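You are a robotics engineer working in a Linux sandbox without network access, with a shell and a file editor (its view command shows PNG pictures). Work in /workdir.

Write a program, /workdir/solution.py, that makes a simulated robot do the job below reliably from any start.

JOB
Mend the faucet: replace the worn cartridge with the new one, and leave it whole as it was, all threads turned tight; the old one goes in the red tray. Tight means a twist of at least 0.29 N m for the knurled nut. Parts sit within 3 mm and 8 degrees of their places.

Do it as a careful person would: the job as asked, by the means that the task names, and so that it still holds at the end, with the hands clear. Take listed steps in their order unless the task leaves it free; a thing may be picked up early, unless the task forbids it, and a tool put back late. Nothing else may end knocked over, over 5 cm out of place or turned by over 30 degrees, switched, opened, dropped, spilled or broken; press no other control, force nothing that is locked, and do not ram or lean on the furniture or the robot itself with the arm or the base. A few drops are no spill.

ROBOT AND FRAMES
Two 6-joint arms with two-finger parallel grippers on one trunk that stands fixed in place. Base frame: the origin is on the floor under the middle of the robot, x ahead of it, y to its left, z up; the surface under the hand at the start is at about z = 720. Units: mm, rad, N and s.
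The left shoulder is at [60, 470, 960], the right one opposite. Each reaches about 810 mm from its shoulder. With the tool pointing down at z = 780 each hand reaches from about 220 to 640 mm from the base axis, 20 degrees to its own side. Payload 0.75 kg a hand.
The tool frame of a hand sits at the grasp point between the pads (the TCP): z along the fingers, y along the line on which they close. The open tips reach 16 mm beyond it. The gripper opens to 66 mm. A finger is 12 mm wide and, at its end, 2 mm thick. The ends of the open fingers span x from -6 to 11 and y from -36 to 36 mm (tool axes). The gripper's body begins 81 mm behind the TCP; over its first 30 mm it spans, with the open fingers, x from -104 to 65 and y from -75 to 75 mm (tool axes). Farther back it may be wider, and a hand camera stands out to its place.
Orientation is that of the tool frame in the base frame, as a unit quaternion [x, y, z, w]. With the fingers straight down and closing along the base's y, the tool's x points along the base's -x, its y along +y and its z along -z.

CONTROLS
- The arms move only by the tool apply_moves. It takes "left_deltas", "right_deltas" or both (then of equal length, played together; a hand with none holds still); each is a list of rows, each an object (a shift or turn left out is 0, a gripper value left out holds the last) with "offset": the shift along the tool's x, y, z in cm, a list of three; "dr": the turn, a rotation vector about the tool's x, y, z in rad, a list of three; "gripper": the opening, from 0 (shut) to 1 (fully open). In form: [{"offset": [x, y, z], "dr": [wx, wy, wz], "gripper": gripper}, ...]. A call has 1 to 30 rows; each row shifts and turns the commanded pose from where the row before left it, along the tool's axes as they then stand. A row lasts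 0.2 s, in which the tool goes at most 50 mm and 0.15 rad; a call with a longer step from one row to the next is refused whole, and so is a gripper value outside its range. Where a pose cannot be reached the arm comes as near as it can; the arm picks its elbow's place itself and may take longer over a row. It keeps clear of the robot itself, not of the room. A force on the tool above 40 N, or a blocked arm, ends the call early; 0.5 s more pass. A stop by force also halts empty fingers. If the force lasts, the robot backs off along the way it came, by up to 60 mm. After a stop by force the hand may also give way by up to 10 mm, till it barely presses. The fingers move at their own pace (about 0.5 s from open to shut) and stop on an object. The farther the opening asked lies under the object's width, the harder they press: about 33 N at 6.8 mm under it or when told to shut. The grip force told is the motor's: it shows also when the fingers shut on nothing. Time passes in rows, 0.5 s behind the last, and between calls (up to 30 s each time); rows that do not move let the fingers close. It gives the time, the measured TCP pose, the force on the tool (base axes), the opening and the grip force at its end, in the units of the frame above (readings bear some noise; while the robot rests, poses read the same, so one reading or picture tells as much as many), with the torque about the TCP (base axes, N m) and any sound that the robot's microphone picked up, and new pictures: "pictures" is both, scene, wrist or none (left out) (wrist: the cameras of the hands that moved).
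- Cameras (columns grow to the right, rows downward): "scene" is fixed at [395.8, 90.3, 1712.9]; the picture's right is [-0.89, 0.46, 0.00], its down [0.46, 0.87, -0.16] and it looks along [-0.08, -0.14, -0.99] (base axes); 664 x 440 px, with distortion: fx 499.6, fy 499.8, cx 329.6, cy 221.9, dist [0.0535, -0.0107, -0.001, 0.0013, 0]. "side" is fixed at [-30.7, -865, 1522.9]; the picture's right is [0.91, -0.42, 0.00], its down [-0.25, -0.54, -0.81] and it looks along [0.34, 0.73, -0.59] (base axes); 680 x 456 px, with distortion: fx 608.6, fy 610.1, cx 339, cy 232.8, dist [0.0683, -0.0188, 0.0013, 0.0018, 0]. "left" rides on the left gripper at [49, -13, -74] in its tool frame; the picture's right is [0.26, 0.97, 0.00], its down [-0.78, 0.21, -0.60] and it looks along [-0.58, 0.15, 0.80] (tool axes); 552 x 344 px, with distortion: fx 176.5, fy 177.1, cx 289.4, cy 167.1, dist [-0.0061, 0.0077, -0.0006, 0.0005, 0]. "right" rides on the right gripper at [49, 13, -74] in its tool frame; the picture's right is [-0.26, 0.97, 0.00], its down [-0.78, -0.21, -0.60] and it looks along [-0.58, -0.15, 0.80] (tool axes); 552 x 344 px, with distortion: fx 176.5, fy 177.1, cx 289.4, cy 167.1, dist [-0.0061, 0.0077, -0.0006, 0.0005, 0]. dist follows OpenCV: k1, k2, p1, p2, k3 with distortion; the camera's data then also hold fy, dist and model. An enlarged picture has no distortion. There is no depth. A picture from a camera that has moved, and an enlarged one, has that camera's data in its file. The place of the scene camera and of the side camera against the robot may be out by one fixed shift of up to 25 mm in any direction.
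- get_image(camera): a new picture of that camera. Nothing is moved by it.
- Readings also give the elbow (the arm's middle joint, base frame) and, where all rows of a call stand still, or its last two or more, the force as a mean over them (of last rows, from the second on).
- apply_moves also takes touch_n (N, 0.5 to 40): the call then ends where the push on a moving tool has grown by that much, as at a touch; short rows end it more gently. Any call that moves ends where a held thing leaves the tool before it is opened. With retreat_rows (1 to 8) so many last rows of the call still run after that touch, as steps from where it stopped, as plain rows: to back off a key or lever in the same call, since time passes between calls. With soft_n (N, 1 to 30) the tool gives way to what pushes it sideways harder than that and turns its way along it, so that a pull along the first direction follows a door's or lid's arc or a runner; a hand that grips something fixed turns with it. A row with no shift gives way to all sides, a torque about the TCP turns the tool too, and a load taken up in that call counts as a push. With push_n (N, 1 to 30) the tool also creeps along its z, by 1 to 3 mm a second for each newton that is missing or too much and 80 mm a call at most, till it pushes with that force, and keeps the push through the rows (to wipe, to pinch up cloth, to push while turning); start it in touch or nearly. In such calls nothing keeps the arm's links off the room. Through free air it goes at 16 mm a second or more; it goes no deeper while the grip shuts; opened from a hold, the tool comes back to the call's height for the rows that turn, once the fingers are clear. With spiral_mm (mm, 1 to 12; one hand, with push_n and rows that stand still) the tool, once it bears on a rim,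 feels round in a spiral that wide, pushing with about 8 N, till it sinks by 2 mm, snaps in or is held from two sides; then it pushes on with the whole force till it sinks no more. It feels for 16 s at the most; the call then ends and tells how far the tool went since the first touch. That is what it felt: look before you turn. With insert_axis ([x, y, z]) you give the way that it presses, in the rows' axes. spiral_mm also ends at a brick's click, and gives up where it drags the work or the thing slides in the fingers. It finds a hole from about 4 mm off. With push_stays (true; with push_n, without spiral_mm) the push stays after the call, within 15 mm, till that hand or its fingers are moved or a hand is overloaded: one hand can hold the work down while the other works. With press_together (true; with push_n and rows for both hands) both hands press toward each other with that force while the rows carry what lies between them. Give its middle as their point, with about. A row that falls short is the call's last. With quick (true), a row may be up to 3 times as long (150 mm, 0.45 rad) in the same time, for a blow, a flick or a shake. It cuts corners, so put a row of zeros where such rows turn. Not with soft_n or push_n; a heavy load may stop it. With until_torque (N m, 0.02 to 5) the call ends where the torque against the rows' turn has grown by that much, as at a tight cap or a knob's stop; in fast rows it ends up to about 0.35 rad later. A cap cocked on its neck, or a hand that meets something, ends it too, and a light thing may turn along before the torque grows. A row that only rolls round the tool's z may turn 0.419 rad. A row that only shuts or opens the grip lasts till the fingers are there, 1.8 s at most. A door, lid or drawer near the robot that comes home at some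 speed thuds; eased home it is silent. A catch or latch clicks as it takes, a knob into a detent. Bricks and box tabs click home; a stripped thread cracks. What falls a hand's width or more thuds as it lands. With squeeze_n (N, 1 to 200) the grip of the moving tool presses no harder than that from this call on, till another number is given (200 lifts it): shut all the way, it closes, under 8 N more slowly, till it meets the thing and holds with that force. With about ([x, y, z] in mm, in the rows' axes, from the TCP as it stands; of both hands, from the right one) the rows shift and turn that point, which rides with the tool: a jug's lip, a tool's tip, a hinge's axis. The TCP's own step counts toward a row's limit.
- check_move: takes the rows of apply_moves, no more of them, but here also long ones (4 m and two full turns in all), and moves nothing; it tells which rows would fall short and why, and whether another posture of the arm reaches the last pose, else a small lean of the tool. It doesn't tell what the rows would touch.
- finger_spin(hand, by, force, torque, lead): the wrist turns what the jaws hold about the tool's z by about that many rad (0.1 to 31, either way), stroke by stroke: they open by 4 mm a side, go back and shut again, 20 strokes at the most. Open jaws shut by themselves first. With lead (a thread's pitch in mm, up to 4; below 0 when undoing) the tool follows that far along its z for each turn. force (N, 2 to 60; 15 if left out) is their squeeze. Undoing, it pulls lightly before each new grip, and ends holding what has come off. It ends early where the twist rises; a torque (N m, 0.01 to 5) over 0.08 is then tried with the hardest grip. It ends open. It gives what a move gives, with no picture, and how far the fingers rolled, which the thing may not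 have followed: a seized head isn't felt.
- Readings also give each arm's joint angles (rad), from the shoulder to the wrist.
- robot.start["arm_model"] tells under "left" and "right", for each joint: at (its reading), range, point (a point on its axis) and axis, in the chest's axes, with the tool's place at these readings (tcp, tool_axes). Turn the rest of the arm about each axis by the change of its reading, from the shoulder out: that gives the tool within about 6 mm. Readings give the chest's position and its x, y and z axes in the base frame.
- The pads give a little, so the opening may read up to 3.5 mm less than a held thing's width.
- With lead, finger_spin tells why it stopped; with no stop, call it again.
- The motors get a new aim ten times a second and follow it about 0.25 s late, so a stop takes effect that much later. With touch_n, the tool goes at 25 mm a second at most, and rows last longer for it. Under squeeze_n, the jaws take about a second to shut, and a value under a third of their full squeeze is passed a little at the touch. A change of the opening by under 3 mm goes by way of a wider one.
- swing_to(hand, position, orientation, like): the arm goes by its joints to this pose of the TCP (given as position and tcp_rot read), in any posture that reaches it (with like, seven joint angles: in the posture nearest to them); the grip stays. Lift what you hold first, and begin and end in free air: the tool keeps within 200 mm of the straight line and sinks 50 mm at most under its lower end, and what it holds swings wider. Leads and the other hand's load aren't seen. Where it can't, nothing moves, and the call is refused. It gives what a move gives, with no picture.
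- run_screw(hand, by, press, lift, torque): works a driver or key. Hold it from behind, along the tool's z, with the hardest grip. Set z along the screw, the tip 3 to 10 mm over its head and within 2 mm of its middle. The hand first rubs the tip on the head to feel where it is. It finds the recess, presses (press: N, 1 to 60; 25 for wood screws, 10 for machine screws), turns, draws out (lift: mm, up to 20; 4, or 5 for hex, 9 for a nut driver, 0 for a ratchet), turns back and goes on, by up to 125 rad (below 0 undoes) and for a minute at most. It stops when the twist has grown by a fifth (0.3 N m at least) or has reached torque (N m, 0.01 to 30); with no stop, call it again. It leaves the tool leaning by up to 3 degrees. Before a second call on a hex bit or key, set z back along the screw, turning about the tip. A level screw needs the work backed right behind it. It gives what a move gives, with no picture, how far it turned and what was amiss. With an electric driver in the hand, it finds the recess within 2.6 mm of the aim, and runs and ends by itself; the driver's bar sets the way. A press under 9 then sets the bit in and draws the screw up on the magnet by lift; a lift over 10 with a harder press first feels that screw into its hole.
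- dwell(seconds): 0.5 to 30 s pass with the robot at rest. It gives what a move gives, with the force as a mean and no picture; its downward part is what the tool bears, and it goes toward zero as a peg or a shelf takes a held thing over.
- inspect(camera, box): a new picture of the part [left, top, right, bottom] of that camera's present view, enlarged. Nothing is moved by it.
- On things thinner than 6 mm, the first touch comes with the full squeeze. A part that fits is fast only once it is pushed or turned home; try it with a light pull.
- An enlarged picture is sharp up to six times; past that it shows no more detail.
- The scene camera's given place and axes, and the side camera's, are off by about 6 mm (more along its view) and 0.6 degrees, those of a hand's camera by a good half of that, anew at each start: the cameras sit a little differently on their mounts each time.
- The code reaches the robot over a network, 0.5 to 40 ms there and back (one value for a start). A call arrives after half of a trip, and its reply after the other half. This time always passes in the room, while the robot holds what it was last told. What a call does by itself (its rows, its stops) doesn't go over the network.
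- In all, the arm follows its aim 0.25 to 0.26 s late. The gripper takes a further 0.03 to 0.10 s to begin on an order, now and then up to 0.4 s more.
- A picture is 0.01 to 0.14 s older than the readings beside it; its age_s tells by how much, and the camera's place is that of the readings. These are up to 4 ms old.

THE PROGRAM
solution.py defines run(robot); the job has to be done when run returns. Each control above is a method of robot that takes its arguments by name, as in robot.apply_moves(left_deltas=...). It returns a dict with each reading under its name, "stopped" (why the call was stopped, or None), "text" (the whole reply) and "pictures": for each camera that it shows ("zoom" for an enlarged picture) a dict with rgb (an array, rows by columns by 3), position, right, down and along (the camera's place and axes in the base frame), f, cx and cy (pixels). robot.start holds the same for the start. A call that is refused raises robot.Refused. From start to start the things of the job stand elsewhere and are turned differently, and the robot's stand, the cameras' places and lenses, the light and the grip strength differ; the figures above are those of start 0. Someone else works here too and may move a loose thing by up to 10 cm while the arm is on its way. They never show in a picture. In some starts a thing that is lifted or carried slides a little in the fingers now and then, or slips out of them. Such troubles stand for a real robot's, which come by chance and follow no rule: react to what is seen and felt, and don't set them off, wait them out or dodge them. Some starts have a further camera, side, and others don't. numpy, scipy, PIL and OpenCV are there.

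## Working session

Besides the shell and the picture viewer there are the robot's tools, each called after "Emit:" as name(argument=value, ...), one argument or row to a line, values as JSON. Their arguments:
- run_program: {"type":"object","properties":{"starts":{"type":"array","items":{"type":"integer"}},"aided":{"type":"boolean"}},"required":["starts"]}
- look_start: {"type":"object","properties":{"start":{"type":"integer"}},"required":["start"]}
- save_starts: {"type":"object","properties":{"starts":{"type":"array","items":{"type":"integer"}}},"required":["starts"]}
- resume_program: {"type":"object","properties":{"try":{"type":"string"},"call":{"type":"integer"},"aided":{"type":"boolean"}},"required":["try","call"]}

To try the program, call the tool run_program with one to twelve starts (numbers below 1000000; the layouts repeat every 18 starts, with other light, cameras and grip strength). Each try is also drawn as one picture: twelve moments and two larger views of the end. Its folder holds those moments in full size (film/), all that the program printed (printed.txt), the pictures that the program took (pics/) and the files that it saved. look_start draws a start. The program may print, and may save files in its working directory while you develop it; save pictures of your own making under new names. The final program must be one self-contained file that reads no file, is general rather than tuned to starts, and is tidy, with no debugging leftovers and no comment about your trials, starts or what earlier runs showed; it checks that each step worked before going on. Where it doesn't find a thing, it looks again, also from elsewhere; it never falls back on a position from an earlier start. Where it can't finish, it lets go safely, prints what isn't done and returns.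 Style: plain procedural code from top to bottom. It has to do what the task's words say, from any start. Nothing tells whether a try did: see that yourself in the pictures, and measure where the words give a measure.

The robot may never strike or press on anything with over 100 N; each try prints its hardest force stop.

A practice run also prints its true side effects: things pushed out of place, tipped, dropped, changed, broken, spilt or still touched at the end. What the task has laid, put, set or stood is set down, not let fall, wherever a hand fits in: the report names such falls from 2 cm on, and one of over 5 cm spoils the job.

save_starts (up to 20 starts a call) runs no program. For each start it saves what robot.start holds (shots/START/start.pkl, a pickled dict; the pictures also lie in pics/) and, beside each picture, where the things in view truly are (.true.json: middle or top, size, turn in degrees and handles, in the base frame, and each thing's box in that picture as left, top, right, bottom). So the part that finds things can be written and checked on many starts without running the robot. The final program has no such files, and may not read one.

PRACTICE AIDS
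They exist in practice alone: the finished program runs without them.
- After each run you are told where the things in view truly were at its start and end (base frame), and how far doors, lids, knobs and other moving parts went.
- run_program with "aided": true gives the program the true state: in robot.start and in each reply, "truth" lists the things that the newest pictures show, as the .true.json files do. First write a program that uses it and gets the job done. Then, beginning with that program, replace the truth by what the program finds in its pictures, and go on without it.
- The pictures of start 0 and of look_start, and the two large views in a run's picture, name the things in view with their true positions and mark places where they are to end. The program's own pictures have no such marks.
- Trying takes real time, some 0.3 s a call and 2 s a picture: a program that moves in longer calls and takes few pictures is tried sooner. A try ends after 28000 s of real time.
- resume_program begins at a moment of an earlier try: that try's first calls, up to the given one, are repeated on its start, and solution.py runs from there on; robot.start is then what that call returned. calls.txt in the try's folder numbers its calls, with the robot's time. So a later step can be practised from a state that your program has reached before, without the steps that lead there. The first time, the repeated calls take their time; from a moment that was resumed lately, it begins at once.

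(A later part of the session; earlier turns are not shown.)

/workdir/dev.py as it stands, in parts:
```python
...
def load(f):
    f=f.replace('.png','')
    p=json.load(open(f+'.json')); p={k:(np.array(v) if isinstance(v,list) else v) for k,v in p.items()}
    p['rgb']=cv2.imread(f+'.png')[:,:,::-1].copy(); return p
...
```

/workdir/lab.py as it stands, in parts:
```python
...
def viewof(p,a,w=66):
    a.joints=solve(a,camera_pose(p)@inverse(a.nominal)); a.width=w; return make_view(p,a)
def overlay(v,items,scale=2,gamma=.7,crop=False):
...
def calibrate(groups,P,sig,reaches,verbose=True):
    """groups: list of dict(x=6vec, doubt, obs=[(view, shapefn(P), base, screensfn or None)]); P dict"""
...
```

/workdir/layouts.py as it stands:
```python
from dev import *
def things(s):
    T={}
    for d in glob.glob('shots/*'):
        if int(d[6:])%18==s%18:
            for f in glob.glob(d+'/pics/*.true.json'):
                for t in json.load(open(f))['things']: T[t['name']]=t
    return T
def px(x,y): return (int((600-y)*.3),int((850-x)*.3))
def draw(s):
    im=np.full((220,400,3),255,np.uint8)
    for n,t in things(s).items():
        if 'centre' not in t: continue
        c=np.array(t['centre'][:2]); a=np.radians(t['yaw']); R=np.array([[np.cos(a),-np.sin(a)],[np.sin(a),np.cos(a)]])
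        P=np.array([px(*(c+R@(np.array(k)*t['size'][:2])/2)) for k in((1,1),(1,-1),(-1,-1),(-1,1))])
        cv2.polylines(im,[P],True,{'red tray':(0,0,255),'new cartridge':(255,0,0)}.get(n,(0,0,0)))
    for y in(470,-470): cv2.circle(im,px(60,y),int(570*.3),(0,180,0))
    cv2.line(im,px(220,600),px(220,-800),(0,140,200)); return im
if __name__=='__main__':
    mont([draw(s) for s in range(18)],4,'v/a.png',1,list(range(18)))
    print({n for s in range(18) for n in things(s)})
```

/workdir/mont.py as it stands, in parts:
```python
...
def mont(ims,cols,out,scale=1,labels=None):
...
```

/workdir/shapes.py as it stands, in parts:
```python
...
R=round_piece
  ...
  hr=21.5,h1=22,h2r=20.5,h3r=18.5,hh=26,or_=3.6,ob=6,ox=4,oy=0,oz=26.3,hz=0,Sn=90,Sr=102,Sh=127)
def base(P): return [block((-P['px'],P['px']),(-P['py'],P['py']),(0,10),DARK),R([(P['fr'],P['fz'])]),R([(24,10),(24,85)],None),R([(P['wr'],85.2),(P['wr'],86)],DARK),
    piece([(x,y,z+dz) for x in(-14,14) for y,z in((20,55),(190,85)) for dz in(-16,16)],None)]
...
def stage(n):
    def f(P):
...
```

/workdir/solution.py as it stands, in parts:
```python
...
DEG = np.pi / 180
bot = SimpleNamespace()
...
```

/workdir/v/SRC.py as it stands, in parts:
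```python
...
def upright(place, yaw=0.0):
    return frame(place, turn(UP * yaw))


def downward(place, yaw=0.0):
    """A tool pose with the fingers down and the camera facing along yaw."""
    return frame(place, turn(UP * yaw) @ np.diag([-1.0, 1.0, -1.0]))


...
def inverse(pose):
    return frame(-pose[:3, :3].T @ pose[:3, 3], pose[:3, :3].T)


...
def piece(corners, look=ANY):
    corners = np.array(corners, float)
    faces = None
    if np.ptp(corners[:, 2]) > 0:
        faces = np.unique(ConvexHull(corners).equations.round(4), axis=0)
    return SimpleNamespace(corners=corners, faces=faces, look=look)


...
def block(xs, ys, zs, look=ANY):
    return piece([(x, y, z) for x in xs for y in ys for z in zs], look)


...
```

```bash
cd /workdir && python3 - <<'E'
t=open('shapes.py').read()
t=t.replace("block((-P['px'],P['px']),(-P['py'],P['py']),(0,10),DARK)","piece([(i*(P['px']-b),j*(P['py']-b),z) for i in(-1,1) for j in(-1,1) for b,z in((0,P['p0']),(P['pb'],P['pz']))],DARK)").replace("P=dict(","P=dict(p0=0,pb=0,pz=10,").replace("R([(24,10),(24,85)],None)","R([(24,13),(24,85)],None)")
open('shapes.py','w').write(t)
E
cat > c4.py <<'E'
from shapes import *
P1,O=pickle.load(open('v/cal.pkl','rb')); P.update(P1); P.update(dr=24.5,Sr=102,rr=17,rh=12,ri=13,sz=76,py=75)
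O=[o for o in O if o[1]!=2]
a=O[0][0].arm; bot.arms=[a]
G=[dict(x=np.zeros(6),doubt=[10,10,10,.05,.05,.05],obs=[(o[0],stage(o[1]),o[2])]) for o in O]
H=[]
for f,fn,w,h in(('006/029',handle,42,17),('006/065',dome,48,24),('009/158',nut,44,12),('009/159',nut,44,12),('009/192',ring,34,17),('009/193',ring,34,17),('010/280',cart,8,70),('010/295',cart,8,70),('009/231',cart,8,72),('014/474',dome,48,25),('014/497',handle,42,18)):
    v=viewof(load(f'runs/{f[:3]}_start0/pics/{f[4:]}_zoom'),a,w)
    r=fit(v,fn(P),[v.tool@inverse(downward([0,0,h],y*DEG)) for y in((84,90,96) if fn==handle else (0,))],(8,8,8),[5,5,5,.06,.06,.1],tries=5); v.maps=None; print(f,r.quality,(inverse(v.tool)@r.pose)[:3,2:].T.ravel())
    H.append(dict(x=np.zeros(6),doubt=[5,5,5,.05,.05,.05],obs=[(v,fn,r.pose)]))
for f,fn,p,y in(('010/262',cart,(328,-152,720),-22),('010/266',cart,(328,-152,720),-22),('009/179',ring,(445,-91,822),0),('009/187',ring,(445,-91,822),0)):
    v=viewof(load(f'runs/{f[:3]}_start0/pics/{f[4:]}_zoom'),a,34 if '187' in f else 66)
    r=fit(v,fn(P),[upright(p,y*DEG)],(12,12,5),[5,5,5,.03,.03,.1],tries=5); v.maps=None; print(f,r.quality,r.pose[:3,2:].T.ravel())
    H.append(dict(x=np.zeros(6),doubt=[5,5,5,.05,.05,.05],obs=[(v,fn,r.pose)]))
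sig={k:1 for k in 'p0 pb pz fr fz wr cr cz br sw rr rh ri ub ur uh ui uz d1 d2r d3r dh di hr h1 h2r h3r hh or_ ob ox oy oz hz kz kb nr nz lr lw lz'.split()}; sig['rr']=.02
P=calibrate(G+H,P,sig,[5,4,4,3,3,2,2])
pickle.dump((P,[(o[0],o[1],g['res'][0].pose,*o[3:]) for o,g in zip(O,G)]),open('v/cal2.pkl','wb'))
mont([overlay(g['obs'][0][0],g['res'],1) for g in H],4,'v/a.png',.9)
E
time python3 c4.py; sed -i 's/cal.pkl/cal2.pkl/' c5.py; python3 c5.py | grep -v '^ '
```

```text
006/029 0.7500958229532638 [ 0.06  0.03 -1.    0.27 -0.32 21.37]
006/065 0.8915809537706443 [ 0.02  0.   -1.    2.93  0.23 27.84]
009/158 0.7970137736440033 [ 0.02  0.01 -1.    1.53  0.09 16.32]
009/159 0.8436418038272518 [ 0.02  0.01 -1.    1.48  0.02 16.31]
009/192 0.7874887367695025 [ 0.12  0.08 -0.99  1.66 -0.06 12.35]
009/193 0.7902908918555998 [ 0.11  0.08 -0.99  1.74 -0.09 12.31]
010/280 0.6563356642801687 [-0.01 -0.   -1.   -1.7   0.24 67.91]
010/295 0.6398677290059371 [ 0.   -0.01 -1.   -1.84 -0.72 67.4 ]
009/231 0.6708091366327785 [ 0.03 -0.02 -1.   -0.4   1.31 77.61]
014/474 0.895670026849768 [-0.   -0.01 -1.    2.72  0.49 29.64]
014/497 0.685133199540841 [ 0.12  0.01 -0.99 -3.35 -0.05 21.53]
010/262 0.7706473749649116 [   0.01    0.02    1.    329.49 -155.48  715.99]
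010/266 0.6997343122407733 [   0.01    0.02    1.    331.34 -156.84  718.04]
009/179 0.5245443666048238 [ -0.    -0.05   1.   445.25 -92.05 832.84]
009/187 0.6676311501266713 [ -0.07  -0.09   0.99 446.84 -90.62 830.02]
5 0.82 | 4 0.831 | 4 0.835 | 3 0.841 | 3 0.843 | 2 0.845 | 2 0.846 | 
 p0=4.41(0.47), pb=0.41(0.06), pz=12.80(0.21), fr=27.97(0.03), fz=17.12(0.23), wr=24.87(0.02), cr=20.02(0.02), cz=100.41(0.09), br=18.36(0.02), sw=4.28(0.02), rr=17.00(0.02), rh=11.81(0.19), ri=12.66(0.03), ub=22.53(0.05), ur=22.50(0.03), uh=27.77(0.12), ui=13.44(0.03), uz=0.56(0.24), d1=34.59(0.12), d2r=23.76(0.08), d3r=20.00(1.00), dh=39.69(0.11), di=12.12(0.02), hr=21.25(0.03), h1=22.07(0.18), h2r=20.25(0.10), h3r=19.27(0.19), hh=26.63(0.24), or_=3.77(0.02), ob=6.13(0.02), ox=3.86(0.01), oy=-2.25(0.03), oz=28.87(0.13), hz=1.28(0.16), kz=35.19(0.13), kb=23.67(0.15), nr=12.01(0.03), nz=50.86(0.14), lr=19.99(0.13), lw=2.60(0.05), lz=25.72(0.54)
0 430 [-0.02 -0.5  -0.69  0.66  0.26  2.7 ] [0.96 1.12 7.22] [-0.04 -0.16  0.43] [0. 0.] [-0. -0. -0.] [ 0. -0. -0.] [0.59 0.44 1.5  0.34 0.29 0.07]
0 158 [-0.03 -3.58  1.95  0.67 -1.31  2.65] [-0.54  1.06  5.01] [-0.06  0.31  0.42] [ 2.17 -0.68] [-0. -0. -0.] [ 0. -0. -0.] [0.31 0.23 0.42 0.24 0.15 0.07]
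0 72 [ 0.36  0.56 -0.89  0.42 -1.81  2.6 ] [-0.59  0.98 -3.78] [-0.07  0.34  0.42] [0.   0.84] [-3.8   2.39  2.72] [ 0.25  0.15 -0.59] [0.27 0.22 0.62 0.12 0.08 0.07]
1 48 [-0.58  0.32  0.13  1.32  0.04 -1.57] [-1.52 -2.25 -3.69] [-0.41  0.43 -0.25] [-0. -0.] [0. 0. 0.] [-0.  0.  0.] [0.35 0.25 0.71 0.1  0.08 0.04]
1 45 [-0.58  0.55  0.28  1.31  0.16 -1.56] [-1.43 -2.23 -3.62] [-0.41  0.41 -0.25] [-0.13 -0.34] [0. 0. 0.] [-0.  0.  0.] [0.37 0.26 0.78 0.11 0.08 0.04]
1 41 [-0.54 -0.    0.51  1.31  0.19 -1.56] [-1.36 -2.23 -0.57] [-0.41  0.39 -0.25] [ 0.14 -0.38] [-0.11 -0.53  2.03] [-0.06  0.06 -0.04] [0.32 0.2  0.68 0.11 0.07 0.04]
5 205 [-0.11  0.22 -1.02  0.03  1.08  0.56] [0.18 0.82 3.45] [ 0.09 -0.21  0.09] [0. 0.] [-0. -0. -0.] [ 0. -0. -0.] [0.52 0.42 0.94 0.16 0.15 0.09]
5 139 [-0.11 -1.2   0.12  0.03 -0.33  0.53] [-0.45  0.77 -1.33] [ 0.08 -0.01  0.08] [1.03 0.41] [-0. -0.  0.] [ 0.  0. -0.] [0.34 0.34 0.43 0.15 0.12 0.1 ]
5 81 [ 0.59  0.46 -1.19 -0.36 -0.51  0.59] [-0.48  0.76 -5.49] [0.07 0.01 0.09] [0.06 1.14] [-4.08  3.51  2.36] [ 0.28  0.43 -0.62] [0.29 0.28 0.54 0.09 0.06 0.09]
9 134 [-1.1   0.46 -0.07  1.13  1.95  1.06] [-2.15  1.55 -5.56] [-0.03  0.04  0.17] [-0.  0.] [ 0. -0.  0.] [0. 0. 0.] [0.26 0.59 0.56 0.14 0.06 0.03]
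9 132 [-1.09  0.58 -0.31  1.13  1.77  1.05] [-2.11  1.55 -6.65] [-0.03  0.02  0.17] [-0.09  0.4 ] [ 0. -0.  0.] [0. 0. 0.] [0.26 0.57 0.59 0.14 0.06 0.03]
9 33 [-0.3   0.1  -0.08  0.88  1.87  1.37] [-2.08  1.71 -5.18] [-0.04  0.02  0.22] [0.08 0.25] [-0.4  -0.25  2.09] [ 0.19  0.39 -0.08] [0.2  0.31 0.59 0.14 0.06 0.03]
11 109 [ 0.79  0.6   0.44 -2.28 -1.16  0.47] [-1.09 -2.26 -4.99] [0.07 0.58 0.07] [-0. -0.] [0. 0. 0.] [-0.  0.  0.] [0.52 0.17 0.56 0.13 0.13 0.06]
11 98 [ 0.79  1.39  0.21 -2.28 -0.74  0.47] [-0.86 -2.22 -4.41] [0.08 0.51 0.07] [-0.48 -0.36] [0. 0. 0.] [-0.  0.  0.] [0.54 0.24 0.81 0.1  0.11 0.06]
11 30 [ 0.22 -0.25  1.13 -1.97 -0.73  0.38] [-0.63 -2.28  0.74] [0.08 0.43 0.06] [ 0.47 -0.58] [ 2.22 -2.58  0.46] [-0.31 -0.28  0.32] [0.2  0.19 0.51 0.13 0.06 0.06]
16 37 [-1.07  0.14 -0.07  3.72 -0.27 -3.75] [-0.05  1.44 -3.87] [ 0.36 -0.23  0.6 ] [0. 0.] [-0.  0. -0.] [-0. -0.  0.] [0.22 0.27 0.97 0.19 0.14 0.06]
16 21 [-1.08 -2.57  0.26  3.69 -0.74 -3.77] [-1.05  1.31 -0.08] [0.33 0.03 0.6 ] [1.5  0.79] [-0.  0. -0.] [-0. -0.  0.] [0.15 0.16 0.62 0.21 0.12 0.06]
16 12 [-1.03 -1.13  0.9   3.73 -1.04 -3.76] [-1.56  0.97 -2.75] [0.26 0.17 0.6 ] [ 0.89 -0.31] [-0.13  0.78  1.16] [-0.09 -0.08  0.05] [0.14 0.23 0.44 0.11 0.1  0.06]
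real	0m28.736s
user	0m41.668s
sys	0m1.104s
```

View /workdir/v/a.png

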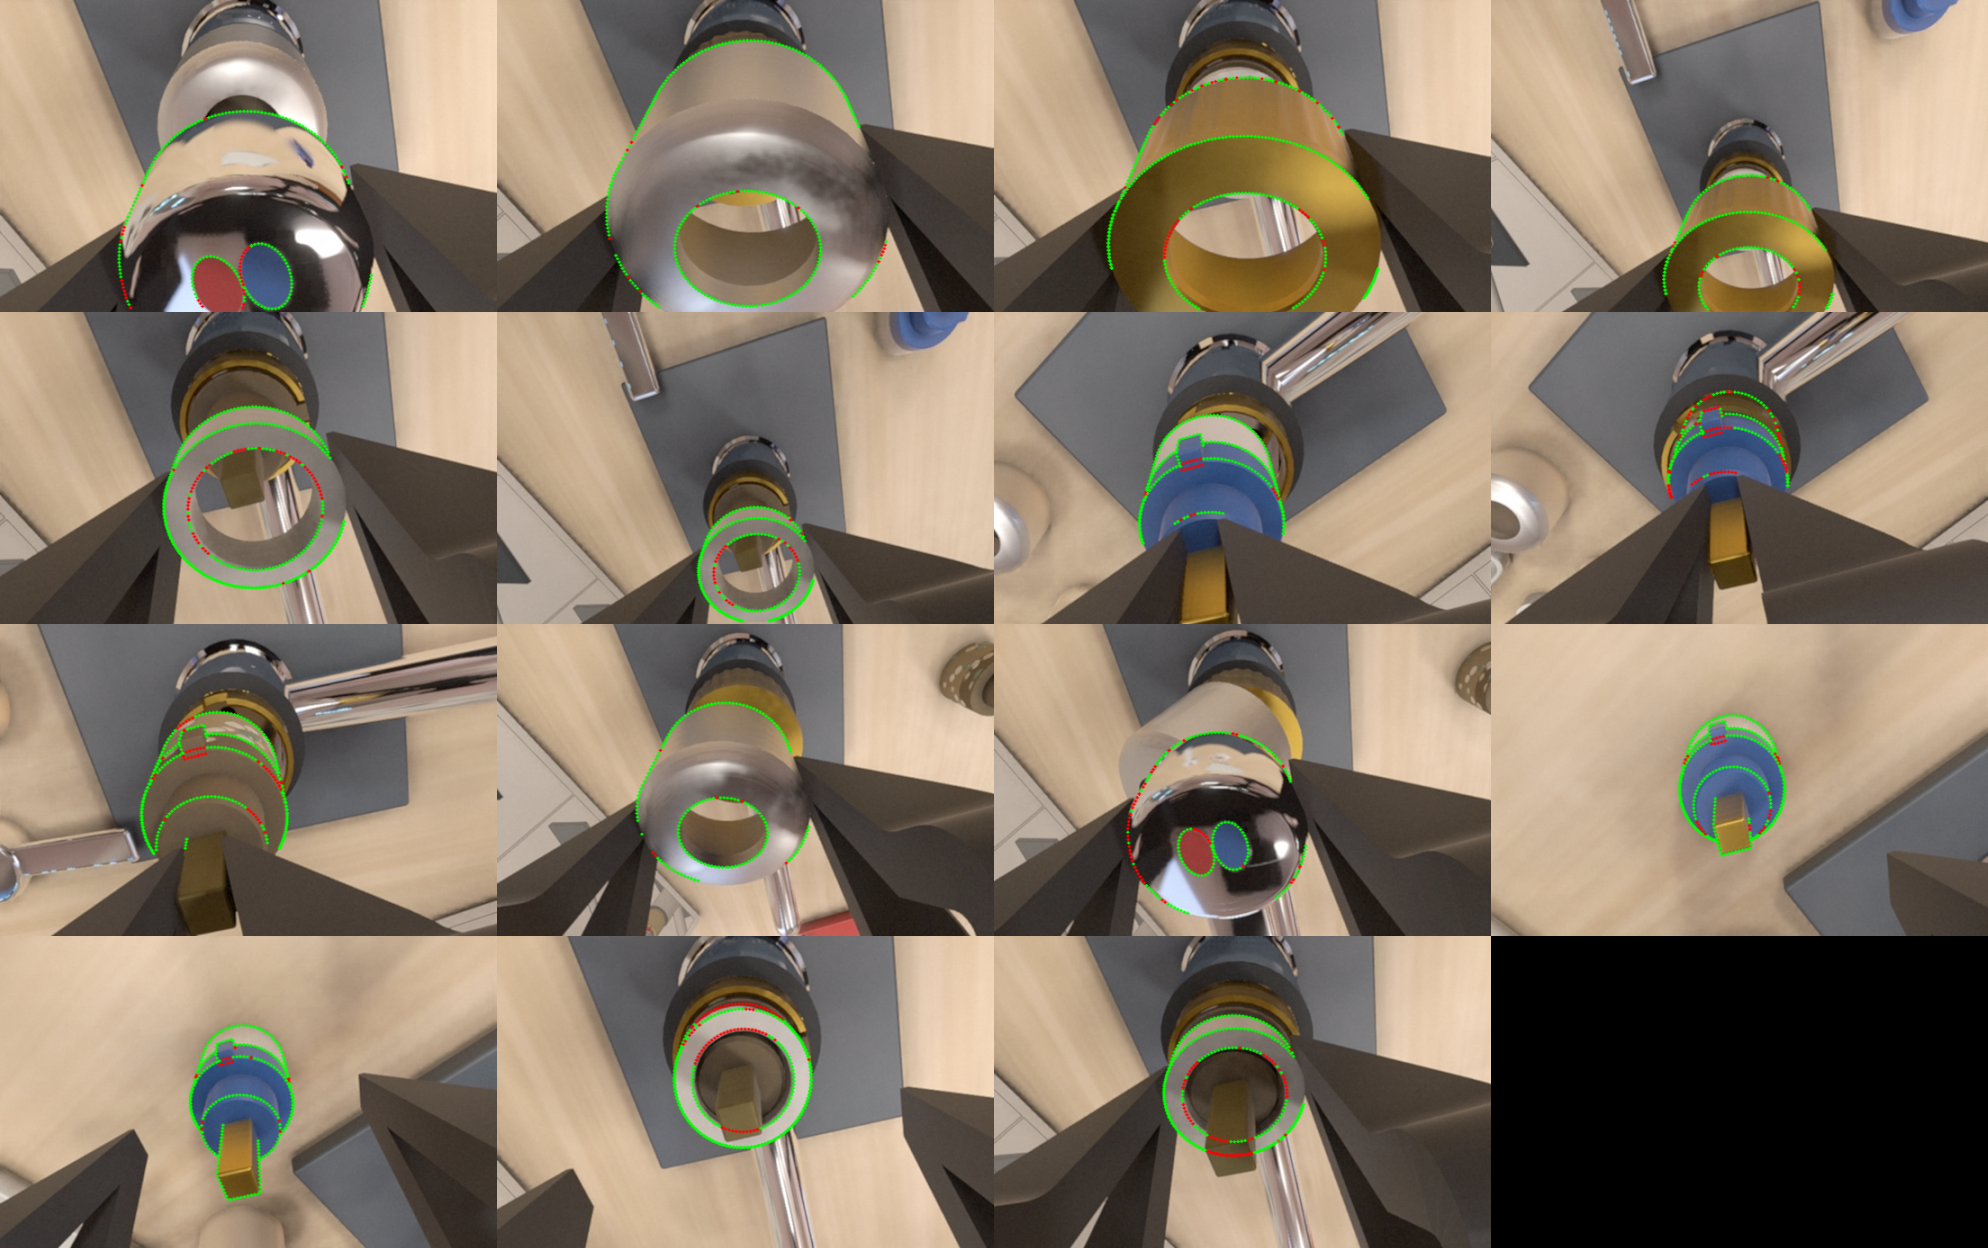

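```bash
cd /workdir && grep -h "T .*ring\|T .*nut\|T .*handle" runs/009*/printed.txt runs/006*/printed.txt | sort | uniq | head -20; cat > c6.py <<'E'
from shapes import *
P1,O=pickle.load(open('v/cal2.pkl','rb')); P.update(P1); P.update(rr=17.5,ri=13.6,rb=2.5,rh=12)
import shapes
def ring(P): return [R([(P['rr'],P['rb']),(P['rr'],12)]),R([(P['rr'],12)]),R([(P['ri'],12)])]
a=O[0][0].arm; bot.arms=[a]; H=[]
for f,fn,w,h in(('009/192',ring,34,17),('009/193',ring,34,17),('009/187',ring,34,17)):
    v=viewof(load(f'runs/{f[:3]}_start0/pics/{f[4:]}_zoom'),a,w)
    r=fit(v,fn(P),[v.tool@inverse(downward([0,0,h],0))],(8,8,8),[5,5,5,.02,.02,.1],tries=5); v.maps=None; print(f,r.quality,(inverse(v.tool)@r.pose)[:3,2:].T.ravel())
    H.append(dict(x=np.zeros(6),doubt=[5,5,5,.05,.05,.05],obs=[(v,fn,r.pose)]))
for f,fn,p,y in(('009/179',ring,(445,-91,822),0),('009/180',ring,(445,-91,822),0)):
    v=viewof(load(f'runs/{f[:3]}_start0/pics/{f[4:]}_zoom'),a,66)
    r=fit(v,fn(P),[upright(p,y*DEG)],(12,12,5),[5,5,5,.02,.02,.1],tries=5); v.maps=None; print(f,r.quality,r.pose[:3,2:].T.ravel())
    H.append(dict(x=np.zeros(6),doubt=[5,5,5,.02,.02,.05],obs=[(v,fn,r.pose)]))
P=calibrate(H,P,dict(ri=1,rb=2),[5,4,3,2,2])
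for g in H: print(g['res'][0].pose[:3,2:].T.ravel())
mont([cv2.resize(overlay(g['obs'][0][0],g['res'],3,crop=True),(450,450),interpolation=cv2.INTER_AREA) for g in H[:4]],4,'v/a.png')
E
python3 c6.py
```

```text
   T faucet handle [444.0, -53.0, 911.0] [111.0, 44.0, 35.0] -90.0 4 [890.0, 932.0]
   T faucet handle [445.0, -52.0, 862.0] [111.0, 44.0, 35.0] -90.0 3 [842.0, 882.0]
   T faucet handle [446.0, -52.0, 862.0] [111.0, 44.0, 35.0] -90.0 3 [842.0, 882.0]
   T faucet handle [489.0, -206.0, 737.0] [111.0, 44.0, 35.0] -91.0 0 [720.0, 755.0]
   T knurled nut [387.0, -295.0, 744.0] [45.0, 45.0, 28.0] 90.0 17 [724.0, 764.0]
   T knurled nut [399.0, -292.0, 744.0] [45.0, 45.0, 28.0] 90.0 18 [724.0, 765.0]
   T knurled nut [441.0, -90.0, 887.0] [45.0, 45.0, 28.0] 91.0 2 [871.0, 902.0]
   T knurled nut [444.0, -88.0, 824.0] [45.0, 45.0, 28.0] -90.0 0 [810.0, 838.0]
   T knurled nut [445.0, -86.0, 824.0] [45.0, 45.0, 28.0] -90.0 0 [810.0, 838.0]
   T pressure ring [440.0, -93.0, 877.0] [34.0, 34.0, 12.0] -89.0 6 [869.0, 885.0]
   T pressure ring [444.0, -88.0, 836.0] [34.0, 34.0, 12.0] -88.0 12 [825.0, 847.0]
   T pressure ring [444.0, -89.0, 835.0] [34.0, 34.0, 12.0] -89.0 9 [825.0, 844.0]
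   T pressure ring [445.0, -86.0, 828.0] [34.0, 34.0, 12.0] -90.0 0 [822.0, 834.0]
   T pressure ring [477.0, -301.0, 726.0] [34.0, 34.0, 12.0] -88.0 0 [720.0, 732.0]
009/192 0.5825580550361852 [ 0.09  0.08 -0.99  0.91 -0.24 13.92]
009/193 0.6159610495659139 [ 0.06  0.06 -1.    1.55 -0.01 13.57]
009/187 0.5348713592677178 [ 0.07  0.07 -1.    1.42 -0.05 13.78]
009/179 0.578884512631557 [ -0.05  -0.01   1.   446.17 -90.43 829.39]
009/180 0.6104843499828215 [ -0.01  -0.01   1.   446.01 -90.47 829.52]
5 0.581 | 4 0.754 | 3 0.781 | 2 0.79 | 2 0.785 | 
 ri=13.04(0.02), rb=0.17(0.19)
[ -0.04  -0.06   1.   442.74 -93.66 870.32]
[ -0.04  -0.05   1.   442.77 -93.79 870.45]
[ -0.08  -0.09   0.99 447.12 -89.47 828.11]
[ -0.09  -0.08   0.99 446.47 -89.93 829.25]
[ -0.04  -0.05   1.   446.18 -90.22 829.42]
```

View /workdir/v/a.png

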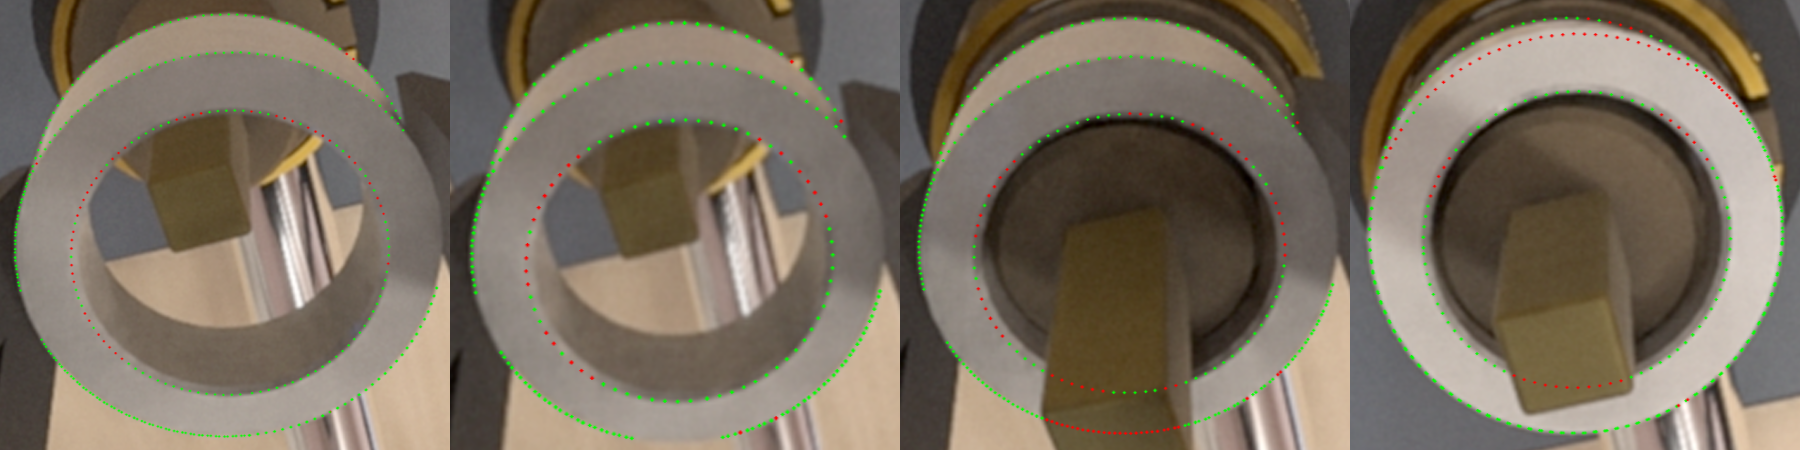

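```bash
cd /workdir && ls && cat build.py && cat src/00_head.py src/dbg.py
```

```text
build.py
c1.py
c2.py
c3.py
c4.py
c5.py
c6.py
dev.py
exp1.py
exp_base.py
kin.py
lab.py
lagplot.py
layouts.py
lg.sh
mont.py
pics
plot.py
runs
shapes.py
shots
solution.py
src
start0
t1.py
v
zs.py
import glob,sys,re
fs=sorted(glob.glob('/workdir/src/[0-9]*.py'))
def source(debug=True):
    t=[open(f).read() for f in fs]
    if debug: t.insert(1,open('/workdir/src/dbg.py').read())
    t=''.join(t)
    if not debug: t=''.join(l for l in t.splitlines(True) if '#DBG' not in l)
    return t
if __name__=='__main__':
    t=source('final' not in sys.argv)
    for a in sys.argv[1:]:
        if a.endswith('.py'): t+=open(a).read()
    open('/workdir/solution.py','w').write(t.rstrip('\n')+'\n'); compile(t,'s','exec')
"""Replace the cartridge of a faucet, guided by the hand cameras.

Lengths are in mm and angles in rad. A pose is a 4 x 4 matrix.
"""
from types import SimpleNamespace

import cv2
import numpy as np
from scipy import ndimage
from scipy.optimize import least_squares
from scipy.spatial import ConvexHull
from scipy.spatial.transform import Rotation

TABLE = 720.0
UP = np.array([0.0, 0.0, 1.0])
DEG = np.pi / 180

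bot = SimpleNamespace()


# ---------------------------------------------------------------- geometry

def turn(vector):
    return Rotation.from_rotvec(vector).as_matrix()


def turn_vector(matrix):
    return Rotation.from_matrix(matrix).as_rotvec()


def frame(place=(0, 0, 0), axes=np.eye(3)):
    pose = np.eye(4)
    pose[:3, :3] = axes
    pose[:3, 3] = place
    return pose


def upright(place, yaw=0.0):
    return frame(place, turn(UP * yaw))


def downward(place, yaw=0.0):
    """A tool pose with the fingers down and the camera facing along yaw."""
    return frame(place, turn(UP * yaw) @ np.diag([-1.0, 1.0, -1.0]))


def raised(pose, height):
    return frame(UP * height) @ pose


def inverse(pose):
    return frame(-pose[:3, :3].T @ pose[:3, 3], pose[:3, :3].T)


def carry(pose, points):
    return np.asarray(points, float) @ pose[:3, :3].T + pose[:3, 3]


def difference(pose, other):
    """The shift and the turn, in base axes, that lead from other to pose."""
    return np.r_[pose[:3, 3] - other[:3, 3], turn_vector(pose[:3, :3] @ other[:3, :3].T)]


def yaw_of(pose):
    return np.arctan2(-pose[0, 1], pose[1, 1])


def tilt_of(pose):
    return np.arccos(np.clip(pose[2, 2], -1, 1))


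def wrap(angle):
    return (angle + np.pi) % (2 * np.pi) - np.pi


def length(vectors):
    return np.linalg.norm(vectors, axis=-1)


def unit(vectors):
    return vectors / (length(vectors)[..., None] + 1e-12)


import pickle, time, json, sys, traceback, os  #DBG
np.set_printoptions(suppress=True, linewidth=220, precision=2)  #DBG
LOG = open('log.txt', 'a', buffering=1) if 'runs' in os.getcwd() or 'workdir' not in os.getcwd() else sys.stdout  #DBG
def note(*a):  #DBG
    print(*[round(float(x), 2) if isinstance(x, (float, np.floating)) else x for x in a], file=LOG)  #DBG
def trace(arm, aims, opening, options):  #DBG
    r = bot.reply; h = arm.name  #DBG
    note('        .', r['t'], h[0], len(aims), tool_pose(arm)[:3, 3].round(1), 'lag', ((arm.joints - arm.aim) * 1e3).round().astype(int), 'F', np.round(r[h + '_contact_force']).astype(int), r[h + '_wrist_torque'][2], 'w', r[h + '_width'], r[h + '_grip_force'], options or '', r.get('heard', ''), ('STOP ' + r['stopped']) if r['stopped'] else '')  #DBG
def keep(name, *a):  #DBG
    if LOG is not sys.stdout:  #DBG
        with open(name + '.pkl', 'ab') as f: pickle.dump(a, f)  #DBG
```

```bash
cd /workdir && cat src/10_arm.py src/20_shapes.py
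```

```text
# -------------------------------------------------------------------- arms

JOINTS = [0, 1, 3, 4, 5, 6]
# Friction: the lag (reading minus aim) from which a joint follows its aim forward or back.
LAG_FORWARD = np.array([-1, 3, 2, -2, -3, -2]) / 1000
LAG_BACK = np.array([1, 32, 11, 2, 3, 2]) / 1000


def make_arm(name):
    model = bot.reply['arm_model'][name]
    chest = np.array(bot.reply['chest position'], float)
    points = np.array(model['point'], float)[JOINTS] + chest
    tool_axes = Rotation.from_matrix(np.array(model['tool_axes']).T).as_matrix()
    tool = frame(chest + model['tcp'], tool_axes)
    return SimpleNamespace(
        name=name, side=1 if name == 'left' else -1, points=points, tool=tool,
        axes=unit(np.array(model['axis'], float)[JOINTS]), zero=np.array(model['at'])[JOINTS],
        limits=np.array(model['range'])[JOINTS], shoulder=points[1],
        span=length(points[2] - points[1]) + length(points[4] - points[2]),
        wrist=carry(inverse(tool), points[4]), offsets=np.zeros(6))


def chain(arm, joints):
    """The tool's pose at these joint angles, and its Jacobian."""
    pose, axes, points = np.eye(4), [], []
    for axis, point, angle in zip(arm.axes, arm.points, joints - arm.zero):
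        axes.append(pose[:3, :3] @ axis)
        points.append(carry(pose, point))
        step = turn(axis * angle)
        pose = pose @ frame(point - step @ point, step)
    pose = pose @ arm.tool
    return pose, np.c_[np.cross(axes, pose[:3, 3] - np.array(points)), axes].T


def solve(arm, pose, joints=None):
    """Joint angles for a tool pose, with the elbow up."""
    if joints is None:
        out = carry(pose, arm.wrist) - arm.shoulder
        heading = np.arctan2(out[1], out[0])
        joints = np.array([heading, 0.6, 1.3, 0.0, 1.2, wrap(heading - yaw_of(pose))])
    for _ in range(60):
        now, jacobian = chain(arm, joints)
        step = np.linalg.lstsq(jacobian, difference(pose, now), rcond=None)[0]
        joints = joints + step / max(1.0, np.abs(step).max() / 0.25)
        if np.abs(step).max() < 1e-6:
            break
    return joints


def slack(arm, pose):
    """How far the arm is from being stretched at this pose."""
    return arm.span - length(carry(pose, arm.wrist) - arm.shoulder)


def take_readings(reply):
    bot.reply = reply
    for arm in bot.arms:
        arm.read = frame(reply[arm.name + '_position'],
                         Rotation.from_quat(reply[arm.name + '_tcp_rot']).as_matrix())
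        arm.joints = solve(arm, arm.read, np.array(reply[arm.name + '_joint angles'])[JOINTS])
        arm.width = reply[arm.name + '_width']


def tool_pose(arm):
    return chain(arm, arm.joints + arm.offsets)[0]


def send(arm, aims, opening=None, **options):
    """Lead the arm's aim through a list of joint angles; tell why it stopped, if it did."""
    for first in range(0, len(aims), 30):
        rows, last = [], chain(arm, arm.aim)[0]
        for aim in aims[first:first + 30]:
            pose = chain(arm, aim)[0]
            step, last = inverse(last) @ pose, pose
            rows.append({'offset': (step[:3, 3] / 10).tolist(), 'dr': turn_vector(step[:3, :3]).tolist()})
            if opening is not None:
                rows[-1]['gripper'] = float(np.clip(opening / 66, 0, 1))
        reply = bot.robot.apply_moves(**{arm.name + '_deltas': rows}, **options)
        take_readings(reply)
        arm.aim = aim.copy()
        if 'now the measured one' in reply['text']:
            arm.aim = arm.joints.copy()
        trace(arm, aims[first:first + 30], opening, options)  #DBG
        if reply['stopped']:
            return reply['stopped']
    return None


def swing(arm, pose):
    """Go to a pose by the joints, which also makes the arm's aim known."""
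    joints = solve(arm, pose) - arm.offsets
    pose = chain(arm, joints)[0]
    take_readings(bot.robot.swing_to(
        hand=arm.name, position=pose[:3, 3].tolist(), like=np.insert(joints, 2, 0.0).tolist(),
        orientation=Rotation.from_matrix(pose[:3, :3]).as_quat().tolist()))
    arm.aim = joints
    trace(arm, [joints], None, 'swing')  #DBG


def travel(arm, pose, pace=35.0, opening=None, **options):
    """Move the tool along a straight line, leading each joint by its friction lag."""
    start = arm.joints + arm.offsets
    goal = solve(arm, pose)
    origin = chain(arm, start)[0]
    way = pose[:3, 3] - origin[:3, 3]
    change = goal - start
    angle = abs(change[0] - change[5]) + abs(change[3]) + abs(change[[1, 2, 4]].sum())
    count = int(max(length(way) / pace, angle / 0.1)) + 2
    joints, lag, aims = start, arm.joints - arm.aim, []
    for share in np.r_[np.arange(1, count) / (count - 0.7), 1.0]:
        guess = start + share * change
        ahead = solve(arm, frame(origin[:3, 3] + share * way, chain(arm, guess)[0][:3, :3]), guess)
        lag = lag_for(lag, ahead - joints, 0.0005)
        if not aims:
            aims.append(arm.joints - lag)
        joints = ahead
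        aims.append(joints - arm.offsets - lag)
    return send(arm, aims, opening, **options)


def lag_for(lag, step, least):
    """The lag at which the joints that are to move have overcome their friction."""
    return np.where(step > least, np.minimum(lag, LAG_FORWARD),
                    np.where(step < -least, np.maximum(lag, LAG_BACK), lag))


def settle(arm, pose, across=0.6, height=2.0, tries=14):
    """Nudge the joints until the tool rests at the pose; tell whether it does."""
    scale = np.array([0.3, 0.3, 1.0, 0.008, 0.008, 0.005])
    stiff = np.diag(1 / np.array([0.01, 0.005, 0.006, 0.02, 0.02, 0.02]))
    for _ in range(tries):
        now, jacobian = chain(arm, arm.joints + arm.offsets)
        error = difference(pose, now)
        note('      settle', error[:3], error[3:] / DEG)  #DBG
        if length(error[:2]) < across and abs(error[2]) < height and length(error[3:]) < 0.012 + across / 150:
            return True
        step = np.linalg.lstsq(np.r_[jacobian / scale[:, None], stiff], np.r_[error / scale, np.zeros(6)],
                               rcond=None)[0]
        step *= 0.75 / max(1.0, np.abs(step).max() / 0.05)
        lag = np.clip(arm.joints - arm.aim, LAG_FORWARD - 0.025, LAG_BACK + 0.025)
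        base = arm.joints - lag_for(lag, step, 0.0012)
        send(arm, [base, base + step / 2, base + step] if np.abs(step).max() > 0.01 else [base + step])
    return False


# ------------------------------------------------------------------- shapes
# A shape is a list of convex pieces. A piece's look tells how its colour differs
# from what lies outside its outline; a piece with no look only hides things.

ANY, DARK, BLUE, RED = range(4)
CONTRASTS = np.array([[0, 0, 0], [-1, -1, -1], [-1, 0, 1], [1, -1, 0]], np.float32)


def piece(corners, look=ANY):
    corners = np.array(corners, float)
    faces = None
    if np.ptp(corners[:, 2]) > 0:
        faces = np.unique(ConvexHull(corners).equations.round(4), axis=0)
    return SimpleNamespace(corners=corners, faces=faces, look=look)


def round_piece(profile, look=ANY, middle=(0, 0)):
    """A body of revolution from (radius, height) pairs; one pair makes a disc."""
    angles = np.arange(48) * np.pi / 24
    return piece([(middle[0] + radius * np.cos(angle), middle[1] + radius * np.sin(angle), height)
                  for radius, height in profile for angle in angles], look)


def block(xs, ys, zs, look=ANY):
    return piece([(x, y, z) for x in xs for y in ys for z in zs], look)


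def fingers(width, margin=0.0, reach=62.0):
    """Both fingers in the tool frame, from their tips back as far as reach."""
    shape = [piece([(3.0 + sign * (4.9 + margin + 0.195 * back), side * (width / 2 + out), 16.7 - back)
                    for back in (-margin, reach) for sign in (-1, 1)
                    for out in (-margin / 2, 1.7 + margin + 0.436 * back)], DARK) for side in (-1, 1)]
    return shape + [block((-20, 9 + margin + 0.2 * reach), (-90, 90), (15.7 - reach, 17.7 - reach), None)]
```

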